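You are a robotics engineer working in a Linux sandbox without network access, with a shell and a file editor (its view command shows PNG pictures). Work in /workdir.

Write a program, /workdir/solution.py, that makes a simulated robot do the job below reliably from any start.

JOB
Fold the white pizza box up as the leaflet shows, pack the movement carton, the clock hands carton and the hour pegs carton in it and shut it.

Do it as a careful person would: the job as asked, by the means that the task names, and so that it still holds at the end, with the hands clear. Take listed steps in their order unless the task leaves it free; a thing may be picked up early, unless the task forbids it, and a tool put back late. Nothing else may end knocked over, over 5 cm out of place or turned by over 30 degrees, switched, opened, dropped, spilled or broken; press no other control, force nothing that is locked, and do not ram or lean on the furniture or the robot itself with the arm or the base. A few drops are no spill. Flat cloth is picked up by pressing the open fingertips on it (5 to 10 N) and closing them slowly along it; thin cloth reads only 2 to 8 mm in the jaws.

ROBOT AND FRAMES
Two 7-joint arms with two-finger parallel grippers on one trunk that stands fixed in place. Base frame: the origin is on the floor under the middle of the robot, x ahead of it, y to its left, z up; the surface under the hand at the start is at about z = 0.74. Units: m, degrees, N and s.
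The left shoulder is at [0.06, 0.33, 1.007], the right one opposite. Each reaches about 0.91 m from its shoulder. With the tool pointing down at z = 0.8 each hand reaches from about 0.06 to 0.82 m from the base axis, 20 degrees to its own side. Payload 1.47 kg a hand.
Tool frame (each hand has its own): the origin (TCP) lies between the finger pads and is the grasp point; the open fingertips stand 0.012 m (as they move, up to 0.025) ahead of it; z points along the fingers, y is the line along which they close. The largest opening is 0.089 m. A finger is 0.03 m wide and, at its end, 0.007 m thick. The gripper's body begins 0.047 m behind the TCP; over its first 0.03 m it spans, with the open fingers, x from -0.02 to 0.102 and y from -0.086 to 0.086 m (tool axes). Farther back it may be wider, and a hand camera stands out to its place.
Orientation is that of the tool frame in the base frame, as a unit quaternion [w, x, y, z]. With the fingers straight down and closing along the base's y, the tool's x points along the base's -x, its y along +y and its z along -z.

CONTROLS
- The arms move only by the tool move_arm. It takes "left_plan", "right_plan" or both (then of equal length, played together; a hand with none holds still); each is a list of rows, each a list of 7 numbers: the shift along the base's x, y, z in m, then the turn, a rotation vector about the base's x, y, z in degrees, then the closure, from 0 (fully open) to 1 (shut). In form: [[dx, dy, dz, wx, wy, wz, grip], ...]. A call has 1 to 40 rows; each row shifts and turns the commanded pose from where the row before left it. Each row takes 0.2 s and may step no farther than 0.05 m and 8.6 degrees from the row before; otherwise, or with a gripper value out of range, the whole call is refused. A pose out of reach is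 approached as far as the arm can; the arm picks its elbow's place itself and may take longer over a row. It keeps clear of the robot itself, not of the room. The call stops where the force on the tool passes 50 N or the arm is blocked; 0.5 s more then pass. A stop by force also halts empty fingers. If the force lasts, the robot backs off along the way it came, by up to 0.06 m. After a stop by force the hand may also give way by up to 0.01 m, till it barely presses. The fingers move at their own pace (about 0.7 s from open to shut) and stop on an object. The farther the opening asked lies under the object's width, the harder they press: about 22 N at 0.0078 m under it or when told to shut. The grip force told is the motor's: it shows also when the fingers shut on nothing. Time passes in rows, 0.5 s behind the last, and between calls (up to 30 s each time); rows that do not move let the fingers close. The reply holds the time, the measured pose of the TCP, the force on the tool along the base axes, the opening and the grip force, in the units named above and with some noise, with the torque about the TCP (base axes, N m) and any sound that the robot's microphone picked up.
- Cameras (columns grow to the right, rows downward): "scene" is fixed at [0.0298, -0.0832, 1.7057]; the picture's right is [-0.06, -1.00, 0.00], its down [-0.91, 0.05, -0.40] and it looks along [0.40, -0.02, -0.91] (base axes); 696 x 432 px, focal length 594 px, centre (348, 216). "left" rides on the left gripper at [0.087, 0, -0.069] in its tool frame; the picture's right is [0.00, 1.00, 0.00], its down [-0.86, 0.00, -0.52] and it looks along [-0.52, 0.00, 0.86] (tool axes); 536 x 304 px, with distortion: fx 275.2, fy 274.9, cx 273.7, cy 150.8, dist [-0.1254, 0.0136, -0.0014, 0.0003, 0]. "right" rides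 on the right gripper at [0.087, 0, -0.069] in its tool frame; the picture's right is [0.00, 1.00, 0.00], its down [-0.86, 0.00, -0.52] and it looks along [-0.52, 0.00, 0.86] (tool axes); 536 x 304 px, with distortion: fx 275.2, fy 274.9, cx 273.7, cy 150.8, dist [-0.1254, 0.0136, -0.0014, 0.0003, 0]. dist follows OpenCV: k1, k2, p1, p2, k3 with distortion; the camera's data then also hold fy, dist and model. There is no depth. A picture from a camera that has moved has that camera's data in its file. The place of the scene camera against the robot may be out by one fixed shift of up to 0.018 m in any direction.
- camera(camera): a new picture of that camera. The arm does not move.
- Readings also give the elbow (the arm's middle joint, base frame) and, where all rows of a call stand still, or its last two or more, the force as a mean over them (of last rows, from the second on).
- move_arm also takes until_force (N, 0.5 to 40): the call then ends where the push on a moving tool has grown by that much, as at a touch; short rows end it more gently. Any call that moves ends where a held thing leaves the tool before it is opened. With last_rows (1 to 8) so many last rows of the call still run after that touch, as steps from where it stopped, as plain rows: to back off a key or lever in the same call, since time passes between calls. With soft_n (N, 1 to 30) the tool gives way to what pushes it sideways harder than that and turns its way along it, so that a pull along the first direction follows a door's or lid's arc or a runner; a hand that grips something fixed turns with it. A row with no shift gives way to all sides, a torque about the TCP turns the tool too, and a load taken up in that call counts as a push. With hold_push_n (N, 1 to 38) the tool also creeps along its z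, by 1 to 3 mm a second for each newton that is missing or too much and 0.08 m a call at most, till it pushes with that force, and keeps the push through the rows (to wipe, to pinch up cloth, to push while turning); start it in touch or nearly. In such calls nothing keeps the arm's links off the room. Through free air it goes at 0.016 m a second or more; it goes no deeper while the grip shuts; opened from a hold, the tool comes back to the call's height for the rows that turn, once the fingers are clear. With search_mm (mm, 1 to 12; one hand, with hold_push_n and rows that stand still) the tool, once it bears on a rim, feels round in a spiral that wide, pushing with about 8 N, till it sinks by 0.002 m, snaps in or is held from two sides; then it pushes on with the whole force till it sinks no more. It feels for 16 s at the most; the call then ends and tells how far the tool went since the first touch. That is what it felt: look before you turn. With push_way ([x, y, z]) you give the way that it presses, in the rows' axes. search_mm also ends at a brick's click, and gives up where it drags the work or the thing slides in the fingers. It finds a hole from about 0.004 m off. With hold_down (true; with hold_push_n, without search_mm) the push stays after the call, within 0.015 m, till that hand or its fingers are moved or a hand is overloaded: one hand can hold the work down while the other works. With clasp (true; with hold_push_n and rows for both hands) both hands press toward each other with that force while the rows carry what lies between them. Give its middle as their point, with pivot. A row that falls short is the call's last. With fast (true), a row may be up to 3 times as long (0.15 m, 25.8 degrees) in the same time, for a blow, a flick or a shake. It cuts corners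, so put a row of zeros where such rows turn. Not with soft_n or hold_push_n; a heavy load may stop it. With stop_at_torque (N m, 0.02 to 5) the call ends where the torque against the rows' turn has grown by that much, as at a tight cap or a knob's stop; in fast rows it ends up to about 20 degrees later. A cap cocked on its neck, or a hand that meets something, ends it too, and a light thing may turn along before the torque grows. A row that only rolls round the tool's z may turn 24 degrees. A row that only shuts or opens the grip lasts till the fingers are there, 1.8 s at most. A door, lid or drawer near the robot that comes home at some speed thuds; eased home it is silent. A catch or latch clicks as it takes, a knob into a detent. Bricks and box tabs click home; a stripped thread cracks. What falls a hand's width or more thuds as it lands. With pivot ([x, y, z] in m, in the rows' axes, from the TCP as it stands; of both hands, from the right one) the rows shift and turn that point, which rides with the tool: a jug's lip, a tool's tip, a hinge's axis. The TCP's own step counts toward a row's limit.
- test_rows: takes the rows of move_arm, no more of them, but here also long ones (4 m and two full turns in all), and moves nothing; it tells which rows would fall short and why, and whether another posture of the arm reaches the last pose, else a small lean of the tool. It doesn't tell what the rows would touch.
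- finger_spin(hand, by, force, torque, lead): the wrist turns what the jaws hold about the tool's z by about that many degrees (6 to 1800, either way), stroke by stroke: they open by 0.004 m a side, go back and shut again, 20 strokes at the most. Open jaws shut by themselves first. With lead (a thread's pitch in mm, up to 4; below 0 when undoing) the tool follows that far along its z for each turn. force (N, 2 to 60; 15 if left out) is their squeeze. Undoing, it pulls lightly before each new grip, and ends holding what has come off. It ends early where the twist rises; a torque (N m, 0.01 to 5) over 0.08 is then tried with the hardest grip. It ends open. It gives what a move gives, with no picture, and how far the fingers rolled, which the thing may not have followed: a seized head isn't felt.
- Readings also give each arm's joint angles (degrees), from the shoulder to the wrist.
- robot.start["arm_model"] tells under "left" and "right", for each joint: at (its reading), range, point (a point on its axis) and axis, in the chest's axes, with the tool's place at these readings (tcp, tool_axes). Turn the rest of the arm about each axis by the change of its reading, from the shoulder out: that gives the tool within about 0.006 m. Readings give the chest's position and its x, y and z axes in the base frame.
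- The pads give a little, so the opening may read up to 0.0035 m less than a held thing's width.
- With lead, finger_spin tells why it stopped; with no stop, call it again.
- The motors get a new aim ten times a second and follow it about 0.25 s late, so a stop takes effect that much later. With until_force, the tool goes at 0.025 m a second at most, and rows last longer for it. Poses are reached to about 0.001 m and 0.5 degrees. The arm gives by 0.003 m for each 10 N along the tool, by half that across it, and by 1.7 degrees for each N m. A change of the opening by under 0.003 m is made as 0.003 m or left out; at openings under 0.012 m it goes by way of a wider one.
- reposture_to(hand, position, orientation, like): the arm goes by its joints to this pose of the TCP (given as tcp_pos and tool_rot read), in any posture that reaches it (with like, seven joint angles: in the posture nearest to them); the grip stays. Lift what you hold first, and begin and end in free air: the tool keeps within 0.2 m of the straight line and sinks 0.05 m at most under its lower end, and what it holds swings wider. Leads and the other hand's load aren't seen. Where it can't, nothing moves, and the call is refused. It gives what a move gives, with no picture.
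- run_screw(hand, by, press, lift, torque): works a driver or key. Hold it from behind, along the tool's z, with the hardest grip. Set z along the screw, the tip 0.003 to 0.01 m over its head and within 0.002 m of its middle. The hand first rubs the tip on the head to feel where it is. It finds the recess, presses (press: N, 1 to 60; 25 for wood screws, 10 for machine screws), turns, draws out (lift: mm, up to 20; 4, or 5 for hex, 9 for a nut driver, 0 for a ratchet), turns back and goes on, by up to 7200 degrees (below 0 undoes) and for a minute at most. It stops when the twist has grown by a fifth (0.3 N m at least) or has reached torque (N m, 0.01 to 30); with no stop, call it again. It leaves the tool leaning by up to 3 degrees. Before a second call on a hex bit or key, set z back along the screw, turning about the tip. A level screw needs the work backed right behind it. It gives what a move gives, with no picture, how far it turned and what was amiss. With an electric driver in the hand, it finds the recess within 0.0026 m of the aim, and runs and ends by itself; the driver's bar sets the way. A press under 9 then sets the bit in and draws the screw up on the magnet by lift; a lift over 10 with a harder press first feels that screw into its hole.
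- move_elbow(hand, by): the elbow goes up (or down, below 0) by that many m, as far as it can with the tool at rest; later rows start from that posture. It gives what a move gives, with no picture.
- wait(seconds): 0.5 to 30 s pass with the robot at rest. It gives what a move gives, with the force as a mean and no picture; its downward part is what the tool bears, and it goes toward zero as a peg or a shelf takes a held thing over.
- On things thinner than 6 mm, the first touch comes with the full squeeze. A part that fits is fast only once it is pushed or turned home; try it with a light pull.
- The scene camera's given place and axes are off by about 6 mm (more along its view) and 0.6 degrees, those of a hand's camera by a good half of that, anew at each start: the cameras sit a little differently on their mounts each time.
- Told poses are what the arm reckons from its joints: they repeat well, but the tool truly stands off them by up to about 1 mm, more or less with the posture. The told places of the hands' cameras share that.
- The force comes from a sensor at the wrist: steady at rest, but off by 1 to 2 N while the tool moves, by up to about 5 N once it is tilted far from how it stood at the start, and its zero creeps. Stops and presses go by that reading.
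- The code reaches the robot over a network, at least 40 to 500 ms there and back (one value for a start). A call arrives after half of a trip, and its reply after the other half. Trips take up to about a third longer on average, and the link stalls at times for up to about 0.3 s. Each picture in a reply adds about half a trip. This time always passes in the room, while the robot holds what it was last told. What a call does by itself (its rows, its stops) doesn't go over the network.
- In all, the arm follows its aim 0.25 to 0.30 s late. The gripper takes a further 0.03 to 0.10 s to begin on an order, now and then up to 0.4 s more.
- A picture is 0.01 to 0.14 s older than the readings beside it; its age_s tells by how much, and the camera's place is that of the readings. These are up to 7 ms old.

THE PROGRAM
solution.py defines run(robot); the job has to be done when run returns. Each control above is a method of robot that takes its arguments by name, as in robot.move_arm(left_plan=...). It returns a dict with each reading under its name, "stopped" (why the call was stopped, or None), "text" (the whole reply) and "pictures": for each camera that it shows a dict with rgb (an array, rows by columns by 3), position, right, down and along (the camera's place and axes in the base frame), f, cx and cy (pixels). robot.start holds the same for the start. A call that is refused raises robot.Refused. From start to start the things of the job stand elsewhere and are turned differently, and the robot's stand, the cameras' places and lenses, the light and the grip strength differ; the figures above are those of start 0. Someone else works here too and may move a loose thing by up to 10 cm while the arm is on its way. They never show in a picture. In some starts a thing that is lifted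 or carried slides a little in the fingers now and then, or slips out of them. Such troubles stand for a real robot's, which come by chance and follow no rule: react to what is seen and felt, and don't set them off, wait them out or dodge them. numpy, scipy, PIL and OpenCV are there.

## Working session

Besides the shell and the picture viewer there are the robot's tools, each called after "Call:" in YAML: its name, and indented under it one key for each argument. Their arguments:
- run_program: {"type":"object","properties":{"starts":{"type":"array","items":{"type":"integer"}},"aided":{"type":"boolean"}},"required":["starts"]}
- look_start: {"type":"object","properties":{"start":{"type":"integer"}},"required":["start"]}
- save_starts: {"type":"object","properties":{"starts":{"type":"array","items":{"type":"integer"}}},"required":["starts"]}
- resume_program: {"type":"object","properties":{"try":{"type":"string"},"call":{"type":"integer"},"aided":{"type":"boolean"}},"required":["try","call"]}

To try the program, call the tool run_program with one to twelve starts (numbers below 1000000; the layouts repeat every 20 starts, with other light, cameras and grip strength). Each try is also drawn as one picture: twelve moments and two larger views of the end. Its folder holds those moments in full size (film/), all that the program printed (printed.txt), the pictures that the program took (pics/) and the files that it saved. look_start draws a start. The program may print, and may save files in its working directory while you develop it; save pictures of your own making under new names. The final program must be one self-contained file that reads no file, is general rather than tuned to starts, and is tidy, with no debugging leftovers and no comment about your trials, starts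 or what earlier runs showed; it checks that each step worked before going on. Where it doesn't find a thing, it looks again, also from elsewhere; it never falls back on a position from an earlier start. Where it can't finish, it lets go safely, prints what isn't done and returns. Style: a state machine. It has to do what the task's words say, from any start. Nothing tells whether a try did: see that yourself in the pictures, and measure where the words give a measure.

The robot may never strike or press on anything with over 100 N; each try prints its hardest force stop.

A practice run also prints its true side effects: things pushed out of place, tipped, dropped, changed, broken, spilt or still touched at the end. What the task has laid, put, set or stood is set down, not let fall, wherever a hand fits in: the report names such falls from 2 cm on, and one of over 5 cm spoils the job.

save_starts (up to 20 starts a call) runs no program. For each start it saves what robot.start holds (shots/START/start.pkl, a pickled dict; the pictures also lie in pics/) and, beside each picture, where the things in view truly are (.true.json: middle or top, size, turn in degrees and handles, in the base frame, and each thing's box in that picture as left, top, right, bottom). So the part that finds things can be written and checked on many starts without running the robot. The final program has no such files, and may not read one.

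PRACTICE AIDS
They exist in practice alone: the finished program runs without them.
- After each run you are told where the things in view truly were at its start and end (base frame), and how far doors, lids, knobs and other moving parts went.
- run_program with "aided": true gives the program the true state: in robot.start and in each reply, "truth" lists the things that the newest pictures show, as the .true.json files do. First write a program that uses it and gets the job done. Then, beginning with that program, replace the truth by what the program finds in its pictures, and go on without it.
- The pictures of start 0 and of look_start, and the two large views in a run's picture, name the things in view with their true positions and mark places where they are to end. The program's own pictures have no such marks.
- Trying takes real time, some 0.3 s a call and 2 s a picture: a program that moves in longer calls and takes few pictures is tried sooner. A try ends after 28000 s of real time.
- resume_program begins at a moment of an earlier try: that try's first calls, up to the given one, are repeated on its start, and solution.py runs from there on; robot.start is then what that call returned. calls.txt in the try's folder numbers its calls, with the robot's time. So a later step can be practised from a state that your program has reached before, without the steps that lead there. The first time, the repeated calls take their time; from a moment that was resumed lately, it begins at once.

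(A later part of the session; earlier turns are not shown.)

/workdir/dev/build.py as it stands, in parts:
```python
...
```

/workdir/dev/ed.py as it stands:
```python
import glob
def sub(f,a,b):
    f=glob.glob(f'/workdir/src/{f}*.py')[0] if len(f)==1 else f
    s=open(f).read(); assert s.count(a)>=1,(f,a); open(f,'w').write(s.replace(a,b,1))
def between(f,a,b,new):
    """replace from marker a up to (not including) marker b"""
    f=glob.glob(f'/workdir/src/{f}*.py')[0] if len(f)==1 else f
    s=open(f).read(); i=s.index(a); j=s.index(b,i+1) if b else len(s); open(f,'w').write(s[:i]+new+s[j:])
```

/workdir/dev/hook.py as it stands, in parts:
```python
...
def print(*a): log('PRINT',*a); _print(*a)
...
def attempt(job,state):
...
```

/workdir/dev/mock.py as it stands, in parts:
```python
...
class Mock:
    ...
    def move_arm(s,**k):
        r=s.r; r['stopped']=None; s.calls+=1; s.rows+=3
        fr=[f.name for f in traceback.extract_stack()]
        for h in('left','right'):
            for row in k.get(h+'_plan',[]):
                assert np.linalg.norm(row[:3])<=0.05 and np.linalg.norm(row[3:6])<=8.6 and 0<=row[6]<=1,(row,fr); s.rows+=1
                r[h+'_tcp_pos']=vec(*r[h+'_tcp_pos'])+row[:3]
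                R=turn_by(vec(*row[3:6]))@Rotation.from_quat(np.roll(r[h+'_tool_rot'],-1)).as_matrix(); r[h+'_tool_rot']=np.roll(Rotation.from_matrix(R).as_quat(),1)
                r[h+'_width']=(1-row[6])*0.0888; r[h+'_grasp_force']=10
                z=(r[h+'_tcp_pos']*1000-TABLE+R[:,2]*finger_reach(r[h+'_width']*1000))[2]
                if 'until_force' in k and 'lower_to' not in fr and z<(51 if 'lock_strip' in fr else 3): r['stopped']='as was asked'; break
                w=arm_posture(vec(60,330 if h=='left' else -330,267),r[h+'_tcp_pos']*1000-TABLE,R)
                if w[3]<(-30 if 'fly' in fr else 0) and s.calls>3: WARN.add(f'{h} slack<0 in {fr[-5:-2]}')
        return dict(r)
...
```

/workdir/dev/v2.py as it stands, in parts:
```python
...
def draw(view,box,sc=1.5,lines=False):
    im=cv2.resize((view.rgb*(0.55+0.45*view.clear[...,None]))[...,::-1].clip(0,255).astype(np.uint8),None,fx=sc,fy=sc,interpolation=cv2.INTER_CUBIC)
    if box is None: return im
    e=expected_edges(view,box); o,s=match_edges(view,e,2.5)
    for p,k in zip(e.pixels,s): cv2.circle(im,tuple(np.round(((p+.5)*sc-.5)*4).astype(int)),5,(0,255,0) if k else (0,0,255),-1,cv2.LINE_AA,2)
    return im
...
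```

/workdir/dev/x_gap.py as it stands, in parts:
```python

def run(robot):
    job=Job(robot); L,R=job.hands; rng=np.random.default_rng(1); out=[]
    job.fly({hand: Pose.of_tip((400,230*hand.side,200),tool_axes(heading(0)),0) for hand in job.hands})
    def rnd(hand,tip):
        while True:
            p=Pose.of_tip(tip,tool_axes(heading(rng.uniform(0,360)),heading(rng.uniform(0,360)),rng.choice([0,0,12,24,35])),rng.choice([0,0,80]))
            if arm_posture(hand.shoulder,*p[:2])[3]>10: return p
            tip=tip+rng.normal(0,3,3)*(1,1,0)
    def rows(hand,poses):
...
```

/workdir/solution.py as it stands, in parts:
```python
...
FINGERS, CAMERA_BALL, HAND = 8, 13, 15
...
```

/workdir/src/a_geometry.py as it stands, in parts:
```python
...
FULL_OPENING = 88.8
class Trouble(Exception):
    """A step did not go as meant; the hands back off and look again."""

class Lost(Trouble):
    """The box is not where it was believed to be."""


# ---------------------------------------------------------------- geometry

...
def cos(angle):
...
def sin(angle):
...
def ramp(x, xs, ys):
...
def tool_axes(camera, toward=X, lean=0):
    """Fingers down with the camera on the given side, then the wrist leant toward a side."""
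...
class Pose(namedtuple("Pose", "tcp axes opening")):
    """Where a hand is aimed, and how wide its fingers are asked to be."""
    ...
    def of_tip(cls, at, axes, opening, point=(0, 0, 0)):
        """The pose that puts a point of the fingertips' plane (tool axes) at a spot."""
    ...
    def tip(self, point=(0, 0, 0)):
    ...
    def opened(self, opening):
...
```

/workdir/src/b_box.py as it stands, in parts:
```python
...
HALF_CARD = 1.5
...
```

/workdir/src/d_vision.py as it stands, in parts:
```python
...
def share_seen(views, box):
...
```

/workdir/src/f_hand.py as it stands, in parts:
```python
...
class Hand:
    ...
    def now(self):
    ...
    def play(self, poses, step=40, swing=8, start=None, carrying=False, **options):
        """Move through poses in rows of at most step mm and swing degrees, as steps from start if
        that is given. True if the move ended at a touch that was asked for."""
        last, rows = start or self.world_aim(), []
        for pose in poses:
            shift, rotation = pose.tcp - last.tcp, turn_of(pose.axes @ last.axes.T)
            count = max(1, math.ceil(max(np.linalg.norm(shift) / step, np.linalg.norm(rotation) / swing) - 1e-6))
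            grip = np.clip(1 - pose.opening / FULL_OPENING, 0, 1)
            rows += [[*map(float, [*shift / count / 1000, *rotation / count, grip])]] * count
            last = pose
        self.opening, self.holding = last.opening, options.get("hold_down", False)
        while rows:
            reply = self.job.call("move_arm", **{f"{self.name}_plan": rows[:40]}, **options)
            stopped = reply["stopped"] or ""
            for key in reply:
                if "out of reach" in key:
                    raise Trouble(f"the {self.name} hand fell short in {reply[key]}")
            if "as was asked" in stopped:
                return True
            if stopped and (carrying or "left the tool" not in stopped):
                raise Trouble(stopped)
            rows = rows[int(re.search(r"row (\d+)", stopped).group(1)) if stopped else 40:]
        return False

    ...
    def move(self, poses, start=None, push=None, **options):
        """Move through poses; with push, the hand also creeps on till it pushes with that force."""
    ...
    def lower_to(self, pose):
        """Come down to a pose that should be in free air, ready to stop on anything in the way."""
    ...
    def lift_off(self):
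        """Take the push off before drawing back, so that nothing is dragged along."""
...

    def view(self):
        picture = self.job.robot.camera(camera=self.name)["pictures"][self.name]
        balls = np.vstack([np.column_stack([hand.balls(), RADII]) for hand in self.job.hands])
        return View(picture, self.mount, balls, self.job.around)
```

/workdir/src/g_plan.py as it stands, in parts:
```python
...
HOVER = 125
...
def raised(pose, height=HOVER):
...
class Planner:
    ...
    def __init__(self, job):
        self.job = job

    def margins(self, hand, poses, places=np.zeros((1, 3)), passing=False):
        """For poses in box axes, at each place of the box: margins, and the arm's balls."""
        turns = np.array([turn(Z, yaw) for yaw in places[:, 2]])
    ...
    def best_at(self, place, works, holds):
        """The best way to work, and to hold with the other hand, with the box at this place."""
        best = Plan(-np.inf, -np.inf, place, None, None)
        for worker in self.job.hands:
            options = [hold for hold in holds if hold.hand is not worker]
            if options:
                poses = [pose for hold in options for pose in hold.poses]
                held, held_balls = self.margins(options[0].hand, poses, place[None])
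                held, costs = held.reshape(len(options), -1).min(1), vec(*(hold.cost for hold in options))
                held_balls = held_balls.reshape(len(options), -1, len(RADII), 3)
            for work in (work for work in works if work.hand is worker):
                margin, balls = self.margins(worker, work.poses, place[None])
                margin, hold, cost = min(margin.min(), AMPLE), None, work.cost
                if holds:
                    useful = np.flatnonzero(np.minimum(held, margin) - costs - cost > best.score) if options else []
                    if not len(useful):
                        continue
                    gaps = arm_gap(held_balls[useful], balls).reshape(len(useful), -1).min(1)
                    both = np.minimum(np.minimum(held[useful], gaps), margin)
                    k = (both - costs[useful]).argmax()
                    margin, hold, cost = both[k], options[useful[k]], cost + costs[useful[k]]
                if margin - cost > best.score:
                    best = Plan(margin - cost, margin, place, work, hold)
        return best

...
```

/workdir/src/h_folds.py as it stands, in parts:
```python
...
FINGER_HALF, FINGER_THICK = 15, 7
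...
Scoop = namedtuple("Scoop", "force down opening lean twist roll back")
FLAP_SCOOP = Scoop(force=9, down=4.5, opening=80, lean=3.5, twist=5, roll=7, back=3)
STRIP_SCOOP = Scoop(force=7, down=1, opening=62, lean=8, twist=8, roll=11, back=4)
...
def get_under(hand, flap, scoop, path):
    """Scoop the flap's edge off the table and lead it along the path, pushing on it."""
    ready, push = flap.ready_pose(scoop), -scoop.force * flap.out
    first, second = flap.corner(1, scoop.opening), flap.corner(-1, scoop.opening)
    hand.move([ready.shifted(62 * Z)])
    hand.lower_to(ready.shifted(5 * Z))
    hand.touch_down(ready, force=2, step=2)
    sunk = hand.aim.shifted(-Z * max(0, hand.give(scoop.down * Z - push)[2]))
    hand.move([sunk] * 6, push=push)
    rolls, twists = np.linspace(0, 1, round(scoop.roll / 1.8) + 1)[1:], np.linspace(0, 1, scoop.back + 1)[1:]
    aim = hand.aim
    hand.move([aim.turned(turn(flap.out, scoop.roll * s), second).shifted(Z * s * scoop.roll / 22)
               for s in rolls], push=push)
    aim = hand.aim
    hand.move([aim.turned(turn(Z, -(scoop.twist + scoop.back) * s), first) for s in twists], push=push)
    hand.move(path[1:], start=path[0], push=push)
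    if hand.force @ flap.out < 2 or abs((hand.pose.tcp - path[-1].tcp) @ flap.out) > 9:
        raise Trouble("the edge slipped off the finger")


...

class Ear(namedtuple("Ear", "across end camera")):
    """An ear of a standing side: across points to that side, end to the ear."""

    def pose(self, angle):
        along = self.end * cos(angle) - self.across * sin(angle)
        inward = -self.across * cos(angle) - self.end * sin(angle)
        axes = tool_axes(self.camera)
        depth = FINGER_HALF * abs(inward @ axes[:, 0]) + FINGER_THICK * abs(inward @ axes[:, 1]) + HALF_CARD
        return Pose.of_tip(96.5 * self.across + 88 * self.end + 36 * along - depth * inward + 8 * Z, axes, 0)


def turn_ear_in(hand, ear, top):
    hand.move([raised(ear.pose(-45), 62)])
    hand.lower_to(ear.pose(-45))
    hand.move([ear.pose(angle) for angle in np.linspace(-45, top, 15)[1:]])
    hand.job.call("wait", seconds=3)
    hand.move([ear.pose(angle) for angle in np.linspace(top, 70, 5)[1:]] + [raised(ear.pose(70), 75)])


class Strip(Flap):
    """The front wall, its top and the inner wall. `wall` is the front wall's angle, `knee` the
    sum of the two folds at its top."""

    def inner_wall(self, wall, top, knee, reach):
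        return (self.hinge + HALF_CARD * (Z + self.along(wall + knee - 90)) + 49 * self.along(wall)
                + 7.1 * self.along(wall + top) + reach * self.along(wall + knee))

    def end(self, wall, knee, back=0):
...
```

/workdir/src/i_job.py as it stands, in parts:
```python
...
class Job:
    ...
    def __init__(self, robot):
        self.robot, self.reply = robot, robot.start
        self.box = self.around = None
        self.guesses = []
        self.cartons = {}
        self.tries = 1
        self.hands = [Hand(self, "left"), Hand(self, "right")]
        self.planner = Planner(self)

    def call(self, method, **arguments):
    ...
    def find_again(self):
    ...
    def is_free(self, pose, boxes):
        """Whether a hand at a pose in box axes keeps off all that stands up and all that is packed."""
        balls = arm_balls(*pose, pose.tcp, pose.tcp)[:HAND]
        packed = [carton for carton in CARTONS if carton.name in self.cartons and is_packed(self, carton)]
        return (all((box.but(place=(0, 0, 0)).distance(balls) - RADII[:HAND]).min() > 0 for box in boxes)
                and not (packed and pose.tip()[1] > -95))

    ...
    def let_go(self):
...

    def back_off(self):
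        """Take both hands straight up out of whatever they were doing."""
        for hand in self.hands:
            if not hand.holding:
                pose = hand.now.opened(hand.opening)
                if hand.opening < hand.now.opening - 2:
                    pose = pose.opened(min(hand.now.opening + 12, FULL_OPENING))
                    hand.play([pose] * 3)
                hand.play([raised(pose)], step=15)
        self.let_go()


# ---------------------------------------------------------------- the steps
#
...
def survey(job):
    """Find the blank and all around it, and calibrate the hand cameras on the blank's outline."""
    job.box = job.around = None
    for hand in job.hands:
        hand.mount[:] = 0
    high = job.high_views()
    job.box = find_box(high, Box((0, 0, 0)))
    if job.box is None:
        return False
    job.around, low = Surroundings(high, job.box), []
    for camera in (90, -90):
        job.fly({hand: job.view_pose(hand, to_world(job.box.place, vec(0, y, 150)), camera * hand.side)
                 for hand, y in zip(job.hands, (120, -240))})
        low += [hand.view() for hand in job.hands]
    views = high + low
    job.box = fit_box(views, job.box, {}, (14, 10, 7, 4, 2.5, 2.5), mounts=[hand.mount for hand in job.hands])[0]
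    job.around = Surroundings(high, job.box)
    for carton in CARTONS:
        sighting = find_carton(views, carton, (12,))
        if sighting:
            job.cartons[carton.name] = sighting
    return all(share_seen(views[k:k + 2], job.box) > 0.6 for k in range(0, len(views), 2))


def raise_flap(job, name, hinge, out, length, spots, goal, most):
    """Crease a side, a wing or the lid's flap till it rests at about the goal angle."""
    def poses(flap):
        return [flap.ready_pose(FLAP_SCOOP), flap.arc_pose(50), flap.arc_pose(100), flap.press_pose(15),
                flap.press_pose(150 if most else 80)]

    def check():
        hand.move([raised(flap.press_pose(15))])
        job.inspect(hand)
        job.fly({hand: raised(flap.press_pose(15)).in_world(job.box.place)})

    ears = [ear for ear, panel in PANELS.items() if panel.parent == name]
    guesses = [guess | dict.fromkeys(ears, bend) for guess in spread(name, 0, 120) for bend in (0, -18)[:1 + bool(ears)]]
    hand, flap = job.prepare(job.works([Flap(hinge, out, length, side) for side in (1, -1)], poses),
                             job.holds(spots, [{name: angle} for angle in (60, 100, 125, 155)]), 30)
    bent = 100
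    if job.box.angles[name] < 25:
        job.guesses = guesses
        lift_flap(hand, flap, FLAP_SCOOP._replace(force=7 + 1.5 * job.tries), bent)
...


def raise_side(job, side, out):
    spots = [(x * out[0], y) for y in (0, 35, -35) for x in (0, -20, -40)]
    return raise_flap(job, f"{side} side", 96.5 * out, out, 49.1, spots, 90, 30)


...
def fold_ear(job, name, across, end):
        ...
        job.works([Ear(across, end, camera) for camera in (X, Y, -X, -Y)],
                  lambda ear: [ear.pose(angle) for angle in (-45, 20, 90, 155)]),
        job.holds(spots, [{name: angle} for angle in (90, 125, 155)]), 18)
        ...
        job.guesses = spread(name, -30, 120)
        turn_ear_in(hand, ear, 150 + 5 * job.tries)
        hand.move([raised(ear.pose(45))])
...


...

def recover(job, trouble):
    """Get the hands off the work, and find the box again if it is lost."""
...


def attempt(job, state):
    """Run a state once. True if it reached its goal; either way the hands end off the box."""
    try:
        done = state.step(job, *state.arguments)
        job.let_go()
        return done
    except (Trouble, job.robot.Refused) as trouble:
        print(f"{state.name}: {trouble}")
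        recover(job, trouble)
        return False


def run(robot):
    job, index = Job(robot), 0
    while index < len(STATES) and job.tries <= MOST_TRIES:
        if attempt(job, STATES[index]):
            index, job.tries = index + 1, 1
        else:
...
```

```bash
cd /workdir/dev; export OMP_NUM_THREADS=1 OPENBLAS_NUM_THREADS=1; python3 - <<'EOF'
from ed import *
sub('h','FLAP_SCOOP = Scoop(force=9, down=4.5, opening=80,','FLAP_SCOOP = Scoop(force=9, down=4.5, opening=FULL_OPENING,')
between('h','class Ear(','class Strip(','''class Ear(namedtuple("Ear", "across end camera")):
    """An ear of a standing side: across points to that side, end to the ear."""

    def pose(self, angle):
        """The shut fingers behind the ear. They rise as it turns, to carry it over the floor's slots."""
        along = self.end * cos(angle) - self.across * sin(angle)
        inward = -self.across * cos(angle) - self.end * sin(angle)
        axes = tool_axes(self.camera)
        depth = FINGER_HALF * abs(inward @ axes[:, 0]) + FINGER_THICK * abs(inward @ axes[:, 1]) + HALF_CARD
        spot = 96.5 * self.across + 88 * self.end + 36 * along - depth * inward
        return Pose.of_tip(spot + Z * ramp(angle, (50, 115), (7, 23)), axes, 0)


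def turn_ear_in(hand, ear, start, top):
    hand.move([raised(ear.pose(start), 62)])
    hand.lower_to(ear.pose(start))
    if hand.move([ear.pose(angle) for angle in np.linspace(start, top, 16)[1:]], until_force=7):
        raise Trouble("the ear is caught")
    hand.job.call("wait", seconds=3)
    hand.move([ear.pose(angle) for angle in np.linspace(top, 70, 5)[1:]] + [raised(ear.pose(70), 75)])


''')
sub('h','''    hand.move(path[1:], start=path[0], push=push)
''','''    hand.move(path, start=path[0], push=push)
''')
sub('f','''                if "out of reach" in key:
''','''                if "out of reach" in key:
                    self.job.planner.wariness += 15 * ("other arm" in reply[key])
''')
sub('f','''    def view(self):''','''    def retreat(self):
        """Let go of whatever the hand was doing, and take it up out of the way."""
        if self.holding:
            self.lift_off()
        elif self.now.tip()[2] < HOVER - 10:
            pose = self.now.opened(self.opening)
            if self.opening < self.now.opening - 3:
                pose = pose.opened(min(self.now.opening + 12, FULL_OPENING))
                self.play([pose] * 3)
            self.play([raised(pose)], step=15)

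    def view(self):''')
sub('g','''        self.job = job

''','''        self.job = job
        self.wariness = 0  # further mm that the arms keep between them

''')
sub('g','''.reshape(len(useful), -1).min(1)
''','''.reshape(len(useful), -1).min(1) - self.wariness
''')
between('i','    def back_off(self):','# ---------------------------------------------------------------- the steps','''    def back_off(self):
        """Take both hands off the work, the holding one last. One that is hemmed in goes again."""
        for hand in 2 * sorted(self.hands, key=lambda hand: hand.holding):
            try:
                hand.retreat()
            except (Trouble, self.robot.Refused) as trouble:
                print(f"backing off: {trouble}")


''')
between('i','def recover(job','def run(robot)','''def attempt(job, state):
    """Run a state once. True if it reached its goal; either way the hands end off the box."""
    try:
        if job.lost:
            job.find_again()
        done = state.step(job, *state.arguments)
        job.let_go()
        return done
    except (Trouble, job.robot.Refused) as trouble:
        print(f"{state.name}: {trouble}")
        job.back_off()
        return False


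''')
sub('i','index, job.tries = index + 1, 1','index, job.tries, job.planner.wariness = index + 1, 1, 0')
sub('i','''        self.tries = 1
''','''        self.lost = False
        self.tries = 1
''')
sub('i','''        if box is None:
            raise Lost("the box is not where it was")''','''        self.lost = box is None
        if self.lost:
            raise Trouble("the box is not where it was")''')
between('a','class Lost(Trouble):','# ---------------------------------------------------------------- geometry','')
sub('i','RADII[:HAND]).min() > 0 for box in boxes)','RADII[:HAND]).min() > 9 for box in boxes)')
sub('i','for bend in (0, -18)[:1 + bool(ears)]]','for bend in ((0, -15, -30) if ears else (0,))]')
sub('i','out, 49.1, spots, 90, 30)','out, 49.1, spots, 88, 30)')
sub('i','for angle in (-45, 20, 90, 155)]','for angle in (-55, 20, 90, 155)]')
sub('i','turn_ear_in(hand, ear, 150 + 5 * job.tries)','turn_ear_in(hand, ear, job.box.angles[name] - 28, min(150 + 5 * job.tries, 165))')
sub('i','return all(share_seen(views[k:k + 2], job.box) > 0.6 for k in range(0, len(views), 2))','return all(share_seen(group, job.box) > 0.55 for group in (high, low[0::2], low[1::2]))')
sub('/workdir/dev/mock.py',"if 'until_force' in k and 'lower_to' not in fr and z<","if 'until_force' in k and 'lower_to' not in fr and 'turn_ear_in' not in fr and z<")
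EOF
(python3 plan.py 0 1 2 3 4 5 6 7 8 9 > /tmp/p1 &  python3 plan.py 10 11 12 13 14 15 16 17 18 19 > /tmp/p2; wait); cat /tmp/p1 /tmp/p2; cat plan.py
```

```text
 0 e194 [ 423. -136.    6.] r24 [ 364. -140.    0.]r24 l24 l24 [ 439. -140.    0.]r24 [ 409. -160.   -8.]r24 l17 [ 439. -180.    0.]r24 [ 439. -180.   -8.]r24 r24 l24 l22 l24 r24 r24 ? 2.8s
 1 e234 [ 459. -158.   -2.] l24 [ 419. -160.    0.]r24 l24 l24 [ 449. -160.    0.]r24 r16 l15 r24 [ 449. -160.   -8.]r24 r24 l24 l24 l24 r24 r24 ? 1.2s
 2 e298 [ 492. -262.    2.] r24 r24 l24 [ 438. -280.   16.]l23 r24 r24 l13 [ 408. -220.   16.]r24 r24 r24 l24 l9 l24 r24 r22 ? 2.7s
 3 e202 [ 421. -148.   -2.] l24 [ 387. -160.    0.]r24 l24 l24 [ 432. -140.    0.]r19 [ 417. -140.   -8.]r24 l24 [ 447. -160.    0.]r24 r10 r24 l24 l24 l24 r24 r24 ? 2.8s
 4 e202 [ 416. -170.   -7.] l24 [ 387. -180.   -8.]r24 l24 l24 [ 462. -180.   -8.]r24 [ 447. -180.  -16.]r24 [ 432. -220.  -16.]l24 [ 432. -200.    0.]r24 r16 r24 l24 l9 l24 r24 r24 ? 2.6s
 5 e234 [ 430. -136.  -27.] l24 r19 l24 r12 r23 r24 l24 [464. -80. -16.]l19 r24 r24 l24 l24 r24 r24 r24 ? 0.8s
 6 e346 [524. -78.   6.] l24 r24 l24 l24 r24 r24 l10 r24 r10 r24 l24 l24 l24 r24 r24 ? 0.2s
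 7 e246 [ 448. -137.    9.] r24 r20 l24 l24 r24 r18 l24 r24 [ 431. -140.    0.]r24 r24 l24 l24 l24 r20 r20 ? 0.8s
 8 e278 [ 497. -107.   -5.] l24 [ 463. -100.   -8.]r24 l24 l24 r24 r24 l24 [ 463. -100.    0.]r24 r24 r24 l24 l24 l24 r24 r24 ? 0.9s
 9 e342 [ 546. -247.  -28.] l24 r24 l24 [ 467. -220.    8.]l19 r24 r24 l15 [ 482. -180.    8.]r18 r18 r24 l24 [ 452. -160.    8.]l24 l24 r24 r24 ? 5.0s
10 e210 [ 416. -118.  -11.] l24 l8 l24 l15 r15 r24 [ 410. -140.  -16.]l24 [440. -80. -16.]l19 r24 r24 l24 l24 r24 r24 r24 ? 0.9s
11 e186 [ 477. -269.  -18.] l24 [ 386. -260.  -24.]r24 l24 [ 371. -220.  -16.]l20 [ 446. -160.  -16.]r22 r9 l14 [ 446. -120.  -24.]l24 r24 r24 l24 l24 l24 r24 r24 ? 4.1s
12 e234 [ 428. -166.   -1.] l24 r24 l24 l24 [ 449. -160.    0.]r24 r16 l12 r24 [ 449. -160.   -8.]r24 r24 l24 l24 r24 r24 r24 ? 0.8s
13 e298 [ 504. -232.    1.] r24 r14 l24 [ 453. -220.    8.]l24 r24 r24 l18 [ 453. -200.    8.]r19 r19 r24 l24 [ 423. -180.    8.]l24 l24 r24 r24 ? 1.4s
14 e262 [ 498. -304.    4.] r24 [ 447. -300.    8.]r24 l24 [ 417. -300.   16.]l23 r24 r24 [ 417. -280.   16.]l23 [ 417. -220.   16.]r19 [ 417. -220.    8.]r22 r24 l24 [ 402. -200.    8.]l24 r24 r24 r24 ? 2.2s
15 e250 [448. -61. -19.] l24 l16 l24 [ 420. -100.  -16.]l24 r24 r24 l12 [480. -80. -16.]l19 r24 r24 l24 l24 r24 r24 r24 ? 0.9s
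16 e286 [ 485. -228.  -17.] l24 r22 l24 [ 426. -200.   -8.]l18 [ 456. -200.    0.]r24 r24 [ 456. -240.    0.]l24 [ 456. -200.    0.]r23 r24 r24 l24 [ 426. -180.    0.]l24 l24 r24 r24 ? 2.3s
17 e238 [ 472. -173.   11.] r24 [ 423. -180.    8.]r24 l24 l24 r10 r24 l24 r24 [ 423. -180.    0.]r24 r24 l24 l24 l24 r24 r24 ? 1.0s
18 e246 [ 429. -141.   -3.] l24 r13 l24 l24 r14 r24 l24 [ 446. -160.    0.]r24 [ 446. -160.   -8.]r24 r24 l24 l24 r24 r24 r24 ? 0.9s
19 e290 [ 515. -295.   13.] r24 [ 475. -300.    8.]r24 l24 [ 415. -300.   16.]l24 r24 r24 [ 415. -280.   24.]l24 [ 415. -220.   24.]r19 r9 r24 l24 [ 400. -200.   16.]l24 l24 r24 r24 ? 1.9s
# offline planner test on layouts built from the saved truth
import sys,glob,pickle,json,time
for f in sorted(glob.glob('/workdir/src/*.py')): exec(open(f).read())
np.set_printoptions(precision=0,suppress=True,linewidth=200)
class Stop(Exception): pass
class R: pass
def describe(c):
    if c is None: return '-'
    p=c.poses[-1]; z=p.axes[:,2]
    return f"{c.hand.name[0]} cam{math.degrees(math.atan2(p.axes[1,0],p.axes[0,0])):.0f} lean{math.degrees(math.acos(min(1,-z[2]))):.0f}@{math.degrees(math.atan2(-z[1],-z[0])):.0f} {p.tip().round()[:2]}"
EDGES=json.load(open('/workdir/dev/edges.json'))
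def layout(n):
    r=R(); r.start=pickle.load(open(f'/workdir/shots/{n}/start.pkl','rb')); job=Job(r); T={}
    for f in glob.glob(f'/workdir/shots/{n}/pics/*.true.json'):
        for t in json.load(open(f))['things']: T[t['name']]=t
    x,y,yaw=json.load(open('/workdir/dev/poses.json'))[str(n)]; job.box=Box((x*1000,y*1000,yaw))
    a=job.around=Surroundings.__new__(Surroundings); L=T.get('box folding leaflet',dict(centre=[(EDGES[str(n)]+390+96)/1000,y-0.04,0],yaw=-95)); ly=L['yaw']+90
    a.leaflet=vec(*(vec(*L['centre'])*1000-96.5*heading(ly))[:2],ly); a.edge=EDGES[str(n)]
    outs=[to_world((*(vec(*t['centre'])*1000)[:2],t['yaw']),rectangle(-t['size'][0]*500-4,t['size'][0]*500+4,t['size'][1]*500+4)) for k,t in T.items() if 'size' in t and 'centre' in t and 'pizza' not in k and 'leaflet' not in k]
    a.free=CELL*(cv2.distanceTransform(1-stencil(outs,MAP_POINTS.shape[:2]),cv2.DIST_L2,5)-0.5)
    for c in CARTONS:
        if c.name in T: t=T[c.name]; job.cartons[c.name]=Sighting(vec(*(vec(*t['centre'])*1000)[:2],t['yaw']),12,0)
    return job
AFTER={1:{'near side':90},2:{'far side':90},3:{'near front ear':90},4:{'far front ear':90},5:{'near back ear':90},6:{'far back ear':90},7:strip_angles(89,92,87),8:{'near wing':95},9:{'far wing':95},10:{'flap':53},14:{'back wall':34}}
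def arrange(self,works,holds,*a,**k):
    t=time.time(); p=self.planner.best(works,holds,*a,**k); self.last=p; self.moved=p.place is not self.box.place; self.dt=time.time()-t
    self.box=self.box.but(place=p.place); raise Stop
Job.arrange=arrange
if __name__=='__main__':
  verbose='-v' in sys.argv
  for n in [int(a) for a in sys.argv[1:] if a!='-v'] or range(20):
    job=layout(n); job.tries=1; line=f'{n:2d} e{job.around.edge:.0f} {job.box.place}'; tt=0
    for i,s in enumerate(STATES[1:],1):
        try: s.step(job,*s.arguments)
        except Stop: pass
        except AttributeError: line+=' ?'; continue
        p=job.last; tt=max(tt,job.dt)
        line+=f" {p.place if job.moved else ''}{p.work.hand.name[0] if p.work else '-'}{p.margin:.0f}"
        if verbose: print(s.name,f'{p.margin:.0f}',p.place,describe(p.work),'|',describe(p.hold),f'{job.dt:.1f}s')
        job.box=job.box.but(AFTER.get(i,{}))
    print(line,f'{tt:.1f}s',flush=True)
```

```bash
cd /workdir; export OMP_NUM_THREADS=1 OPENBLAS_NUM_THREADS=1; python3 dev/mock.py 7; python3 dev/build.py last=10 tries=3
```

```text
7 ................ 294 calls 627 s  18s
```

Call:
run_program:
  starts: [7,0,11]
  aided: true

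```text
start 7: the program ran to its end; ended at 568 s after 247 calls; force stops 0; side effects: none; picture: runs/071_start7/film.png
truly, at the start (base frame, m): white pizza box middle [0.448, -0.137, 0.741], turned -171.0 degrees; movement carton middle [0.524, 0.165, 0.763], turned 72.0 degrees; white pizza box inside top [0.448, -0.139, 0.743], turned -171.0 degrees; clock hands carton middle [0.444, 0.192, 0.76], turned 72.0 degrees; hour pegs carton middle [0.372, 0.215, 0.761], turned 72.0 degrees; order goods board middle [0.448, 0.19, 0.746], turned 72.0 degrees; white pizza box right side middle [0.328, -0.155, 0.741], turned to 0.0 degrees (shut 90.0, open 0.0); white pizza box back wall middle [0.466, -0.252, 0.741], turned to -0.0 degrees (shut 90.0, open 0.0); white pizza box front wall middle [0.431, -0.022, 0.741], turned to -0.0 degrees (shut 90.0, open 0.0); white pizza box left side middle [0.568, -0.119, 0.741], turned to 0.0 degrees (shut 90.0, open 0.0); white pizza box wall top middle [0.426, 0.005, 0.741], turned to -0.0 degrees (shut 90.0, open 0.0); white pizza box right back ear middle [0.346, -0.27, 0.741], turned to 0.0 degrees (shut 90.0, open 0.0); white pizza box inner wall middle [0.422, 0.033, 0.741], turned to -0.0 degrees (shut 90.0, open 0.0); white pizza box right front ear middle [0.311, -0.039, 0.741], turned to -0.0 degrees (shut 90.0, open 0.0); white pizza box left back ear middle [0.585, -0.233, 0.741], turned to 0.0 degrees (shut 90.0, open 0.0); white pizza box left front ear middle [0.55, -0.003, 0.741], turned to -0.0 degrees (shut 90.0, open 0.0)
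truly, at the end (base frame, m): white pizza box middle [0.45, -0.136, 0.742], turned -172.0 degrees; movement carton middle [0.524, 0.165, 0.763], turned 72.0 degrees; white pizza box inside top [0.45, -0.138, 0.743], turned -172.0 degrees; clock hands carton middle [0.444, 0.192, 0.76], turned 72.0 degrees; hour pegs carton middle [0.372, 0.215, 0.761], turned 72.0 degrees; white pizza box inner wall middle [0.436, -0.038, 0.796], turned to 71.1 degrees (shut 90.0, open 0.0); white pizza box wall top middle [0.433, -0.016, 0.784], turned to 34.7 degrees (shut 90.0, open 0.0); white pizza box back wall middle [0.467, -0.252, 0.741], turned to -0.0 degrees (shut 90.0, open 0.0); white pizza box right back ear middle [0.393, -0.235, 0.767], turned to 87.5 degrees (shut 90.0, open 0.0); white pizza box left back ear middle [0.532, -0.214, 0.767], turned to 88.7 degrees (shut 90.0, open 0.0); white pizza box front wall middle [0.435, -0.031, 0.761], turned to 52.0 degrees (shut 90.0, open 0.0); white pizza box lid middle [0.482, -0.361, 0.741], turned to 0.0 degrees (shut 90.0, open 0.0); white pizza box left front ear middle [0.504, -0.038, 0.767], turned to 86.4 degrees (shut 90.0, open 0.0); white pizza box right front ear middle [0.369, -0.057, 0.768], turned to 86.2 degrees (shut 90.0, open 0.0); white pizza box right lid wing middle [0.373, -0.38, 0.742], turned to 0.0 degrees (shut 90.0, open 0.0); white pizza box left lid wing middle [0.593, -0.349, 0.742], turned to 0.0 degrees (shut 90.0, open 0.0)
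truly, parts that move: white pizza box right side turns from 90 (shut) to 0 (open) degrees: 0 at the start, 0 to 146.6 on the way, 86.9 at the end; white pizza box back wall turns from 90 (shut) to 0 (open) degrees: -0 at the start, -0 to -0 on the way, -0 at the end; white pizza box front wall turns from 90 (shut) to 0 (open) degrees: -0 at the start, -0 to 90.6 on the way, 52 at the end; white pizza box left side turns from 90 (shut) to 0 (open) degrees: 0 at the start, 0 to 150.8 on the way, 88.8 at the end; white pizza box wall top turns from 90 (shut) to 0 (open) degrees: -0 at the start, -0 to 62.3 on the way, 34.7 at the end; white pizza box right back ear turns from 90 (shut) to 0 (open) degrees: 0 at the start, -27.9 to 152.8 on the way, 87.5 at the end; white pizza box inner wall turns from 90 (shut) to 0 (open) degrees: -0 at the start, -0 to 121.8 on the way, 71.1 at the end; white pizza box right front ear turns from 90 (shut) to 0 (open) degrees: -0 at the start, -27.9 to 151 on the way, 86.2 at the end
Not done: fold and lock the front wall, raise the near wing, raise the far wing, raise the lid's flap

start 0: the program ran to its end; ended at 534 s after 268 calls; force stops 0; side effects: none; picture: runs/071_start0/film.png
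truly, at the start (base frame, m): white pizza box middle [0.423, -0.136, 0.741], turned -174.0 degrees; movement carton middle [0.559, 0.179, 0.763], turned 100.0 degrees; white pizza box inside top [0.423, -0.138, 0.743], turned -174.0 degrees; clock hands carton middle [0.475, 0.163, 0.76], turned 100.0 degrees; hour pegs carton middle [0.401, 0.15, 0.761], turned 100.0 degrees; box folding leaflet middle [0.672, -0.198, 0.873], turned -84.0 degrees; white pizza box left side middle [0.543, -0.123, 0.741], turned to 0.0 degrees (shut 90.0, open 0.0); white pizza box left back ear middle [0.556, -0.238, 0.741], turned to 0.0 degrees (shut 90.0, open 0.0); white pizza box back wall middle [0.436, -0.252, 0.741], turned to -0.0 degrees (shut 90.0, open 0.0); white pizza box left front ear middle [0.53, -0.006, 0.741], turned to -0.0 degrees (shut 90.0, open 0.0); order goods board middle [0.48, 0.164, 0.746], turned 100.0 degrees; white pizza box front wall middle [0.41, -0.021, 0.741], turned to -0.0 degrees (shut 90.0, open 0.0); white pizza box left lid wing middle [0.559, -0.353, 0.741], turned to 0.0 degrees (shut 90.0, open 0.0); white pizza box wall top middle [0.407, 0.007, 0.741], turned to -0.0 degrees (shut 90.0, open 0.0); white pizza box lid middle [0.449, -0.362, 0.741], turned to 0.0 degrees (shut 90.0, open 0.0); white pizza box right side middle [0.303, -0.15, 0.741], turned to 0.0 degrees (shut 90.0, open 0.0)
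truly, at the end (base frame, m): white pizza box middle [0.405, -0.164, 0.741], turned -175.0 degrees; movement carton middle [0.559, 0.179, 0.763], turned 100.0 degrees; white pizza box inside top [0.405, -0.165, 0.743], turned -175.0 degrees; clock hands carton middle [0.475, 0.163, 0.76], turned 100.0 degrees; hour pegs carton middle [0.401, 0.15, 0.761], turned 100.0 degrees; white pizza box wall top middle [0.397, -0.075, 0.792], turned to 70.0 degrees (shut 90.0, open 0.0); white pizza box back wall middle [0.415, -0.279, 0.742], turned to 0.0 degrees (shut 90.0, open 0.0); white pizza box right back ear middle [0.344, -0.259, 0.766], turned to 86.5 degrees (shut 90.0, open 0.0); white pizza box inner wall middle [0.398, -0.08, 0.769], turned to 105.7 degrees (shut 90.0, open 0.0); white pizza box front wall middle [0.397, -0.072, 0.766], turned to 89.5 degrees (shut 90.0, open 0.0); white pizza box left back ear middle [0.481, -0.246, 0.766], turned to 88.6 degrees (shut 90.0, open 0.0); white pizza box lid middle [0.424, -0.39, 0.742], turned to -0.0 degrees (shut 90.0, open 0.0); white pizza box left front ear middle [0.464, -0.07, 0.766], turned to 89.6 degrees (shut 90.0, open 0.0); white pizza box right lid wing middle [0.314, -0.403, 0.742], turned to 0.0 degrees (shut 90.0, open 0.0); white pizza box left lid wing middle [0.535, -0.384, 0.742], turned to 0.0 degrees (shut 90.0, open 0.0); white pizza box right side middle [0.309, -0.172, 0.766], turned to 90.0 degrees (shut 90.0, open 0.0)
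truly, parts that move: white pizza box left side turns from 90 (shut) to 0 (open) degrees: 0 at the start, 0 to 153.8 on the way, 90 at the end; white pizza box left back ear turns from 90 (shut) to 0 (open) degrees: 0 at the start, -56.8 to 155.9 on the way, 88.6 at the end; white pizza box back wall turns from 90 (shut) to 0 (open) degrees: -0 at the start, -0 to 0.1 on the way, 0 at the end; white pizza box left front ear turns from 90 (shut) to 0 (open) degrees: -0 at the start, -56.8 to 149.8 on the way, 89.6 at the end; white pizza box front wall turns from 90 (shut) to 0 (open) degrees: -0 at the start, -0 to 90.5 on the way, 89.5 at the end; white pizza box left lid wing turns from 90 (shut) to 0 (open) degrees: 0 at the start, 0 to 0 on the way, 0 at the end; white pizza box wall top turns from 90 (shut) to 0 (open) degrees: -0 at the start, -0 to 96.9 on the way, 70 at the end; white pizza box lid turns from 90 (shut) to 0 (open) degrees: 0 at the start, -0.1 to 0 on the way, -0 at the end
Not done: fold and lock the front wall, raise the near wing, raise the far wing, raise the lid's flap

start 11: the program ran to its end; ended at 839 s after 371 calls; force stops 0; side effects: none; picture: runs/071_start11/film.png
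truly, at the start (base frame, m): white pizza box middle [0.477, -0.269, 0.741], turned 162.0 degrees; movement carton middle [0.593, 0.138, 0.763], turned 88.0 degrees; white pizza box inside top [0.476, -0.271, 0.743], turned 162.0 degrees; clock hands carton middle [0.508, 0.14, 0.76], turned 88.0 degrees; hour pegs carton middle [0.433, 0.142, 0.761], turned 88.0 degrees; white pizza box right side middle [0.362, -0.231, 0.741], turned to 0.0 degrees (shut 90.0, open 0.0); white pizza box right back ear middle [0.326, -0.341, 0.741], turned to 0.0 degrees (shut 90.0, open 0.0); white pizza box back wall middle [0.44, -0.38, 0.741], turned to -0.0 degrees (shut 90.0, open 0.0); order goods board middle [0.513, 0.14, 0.746], turned 88.0 degrees; white pizza box front wall middle [0.513, -0.159, 0.741], turned to -0.0 degrees (shut 90.0, open 0.0); white pizza box right front ear middle [0.398, -0.12, 0.741], turned to -0.0 degrees (shut 90.0, open 0.0); white pizza box left side middle [0.592, -0.307, 0.741], turned to 0.0 degrees (shut 90.0, open 0.0); white pizza box wall top middle [0.522, -0.132, 0.741], turned to -0.0 degrees (shut 90.0, open 0.0); white pizza box left back ear middle [0.556, -0.417, 0.741], turned to 0.0 degrees (shut 90.0, open 0.0); white pizza box lid middle [0.406, -0.485, 0.741], turned to -0.0 degrees (shut 90.0, open 0.0); white pizza box right lid wing middle [0.299, -0.454, 0.741], turned to 0.0 degrees (shut 90.0, open 0.0)
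truly, at the end (base frame, m): white pizza box middle [0.448, -0.192, 0.742], turned 170.0 degrees; movement carton middle [0.593, 0.138, 0.763], turned 88.0 degrees; white pizza box inside top [0.448, -0.194, 0.743], turned 170.0 degrees; clock hands carton middle [0.508, 0.14, 0.76], turned 88.0 degrees; hour pegs carton middle [0.433, 0.142, 0.761], turned 88.0 degrees; white pizza box wall top middle [0.463, -0.105, 0.791], turned to 80.8 degrees (shut 90.0, open 0.0); white pizza box back wall middle [0.429, -0.307, 0.741], turned to -0.0 degrees (shut 90.0, open 0.0); white pizza box right back ear middle [0.366, -0.269, 0.766], turned to 87.7 degrees (shut 90.0, open 0.0); white pizza box front wall middle [0.464, -0.102, 0.766], turned to 89.5 degrees (shut 90.0, open 0.0); white pizza box left back ear middle [0.501, -0.292, 0.766], turned to 86.5 degrees (shut 90.0, open 0.0); white pizza box inner wall middle [0.462, -0.109, 0.767], turned to 98.3 degrees (shut 90.0, open 0.0); white pizza box lid middle [0.411, -0.416, 0.741], turned to -0.0 degrees (shut 90.0, open 0.0); white pizza box left front ear middle [0.529, -0.116, 0.766], turned to 89.6 degrees (shut 90.0, open 0.0); white pizza box right lid wing middle [0.3, -0.401, 0.742], turned to 0.0 degrees (shut 90.0, open 0.0); white pizza box left lid wing middle [0.52, -0.438, 0.742], turned to 0.0 degrees (shut 90.0, open 0.0); white pizza box right side middle [0.353, -0.176, 0.766], turned to 90.3 degrees (shut 90.0, open 0.0)
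truly, parts that move: white pizza box right side turns from 90 (shut) to 0 (open) degrees: 0 at the start, 0 to 155.6 on the way, 90.3 at the end; white pizza box right back ear turns from 90 (shut) to 0 (open) degrees: 0 at the start, -62.3 to 153.3 on the way, 87.7 at the end; white pizza box back wall turns from 90 (shut) to 0 (open) degrees: -0 at the start, -0 to -0 on the way, -0 at the end; white pizza box front wall turns from 90 (shut) to 0 (open) degrees: -0 at the start, -0 to 90.5 on the way, 89.5 at the end; white pizza box right front ear turns from 90 (shut) to 0 (open) degrees: -0 at the start, -62.3 to 152.2 on the way, 89.6 at the end; white pizza box left side turns from 90 (shut) to 0 (open) degrees: 0 at the start, 0 to 153.3 on the way, 90.3 at the end; white pizza box wall top turns from 90 (shut) to 0 (open) degrees: -0 at the start, -0 to 97.2 on the way, 80.8 at the end; white pizza box left back ear turns from 90 (shut) to 0 (open) degrees: 0 at the start, -55.2 to 151.5 on the way, 86.5 at the end
raise the near side: the left hand fell short in row 4 (row 4: the arm would meet the other arm; short by 0.004 m and 0.0 degrees)
backing off: the left hand fell short in row 1 (row 1: the arm would meet the other arm; short by 0.013 m and 0.0 degrees)
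turn in the far front ear: the box is not where it was
turn in the far front ear: there is no room to work
Not done: fold and lock the front wall, raise the near wing, raise the far wing, raise the lid's flap
```

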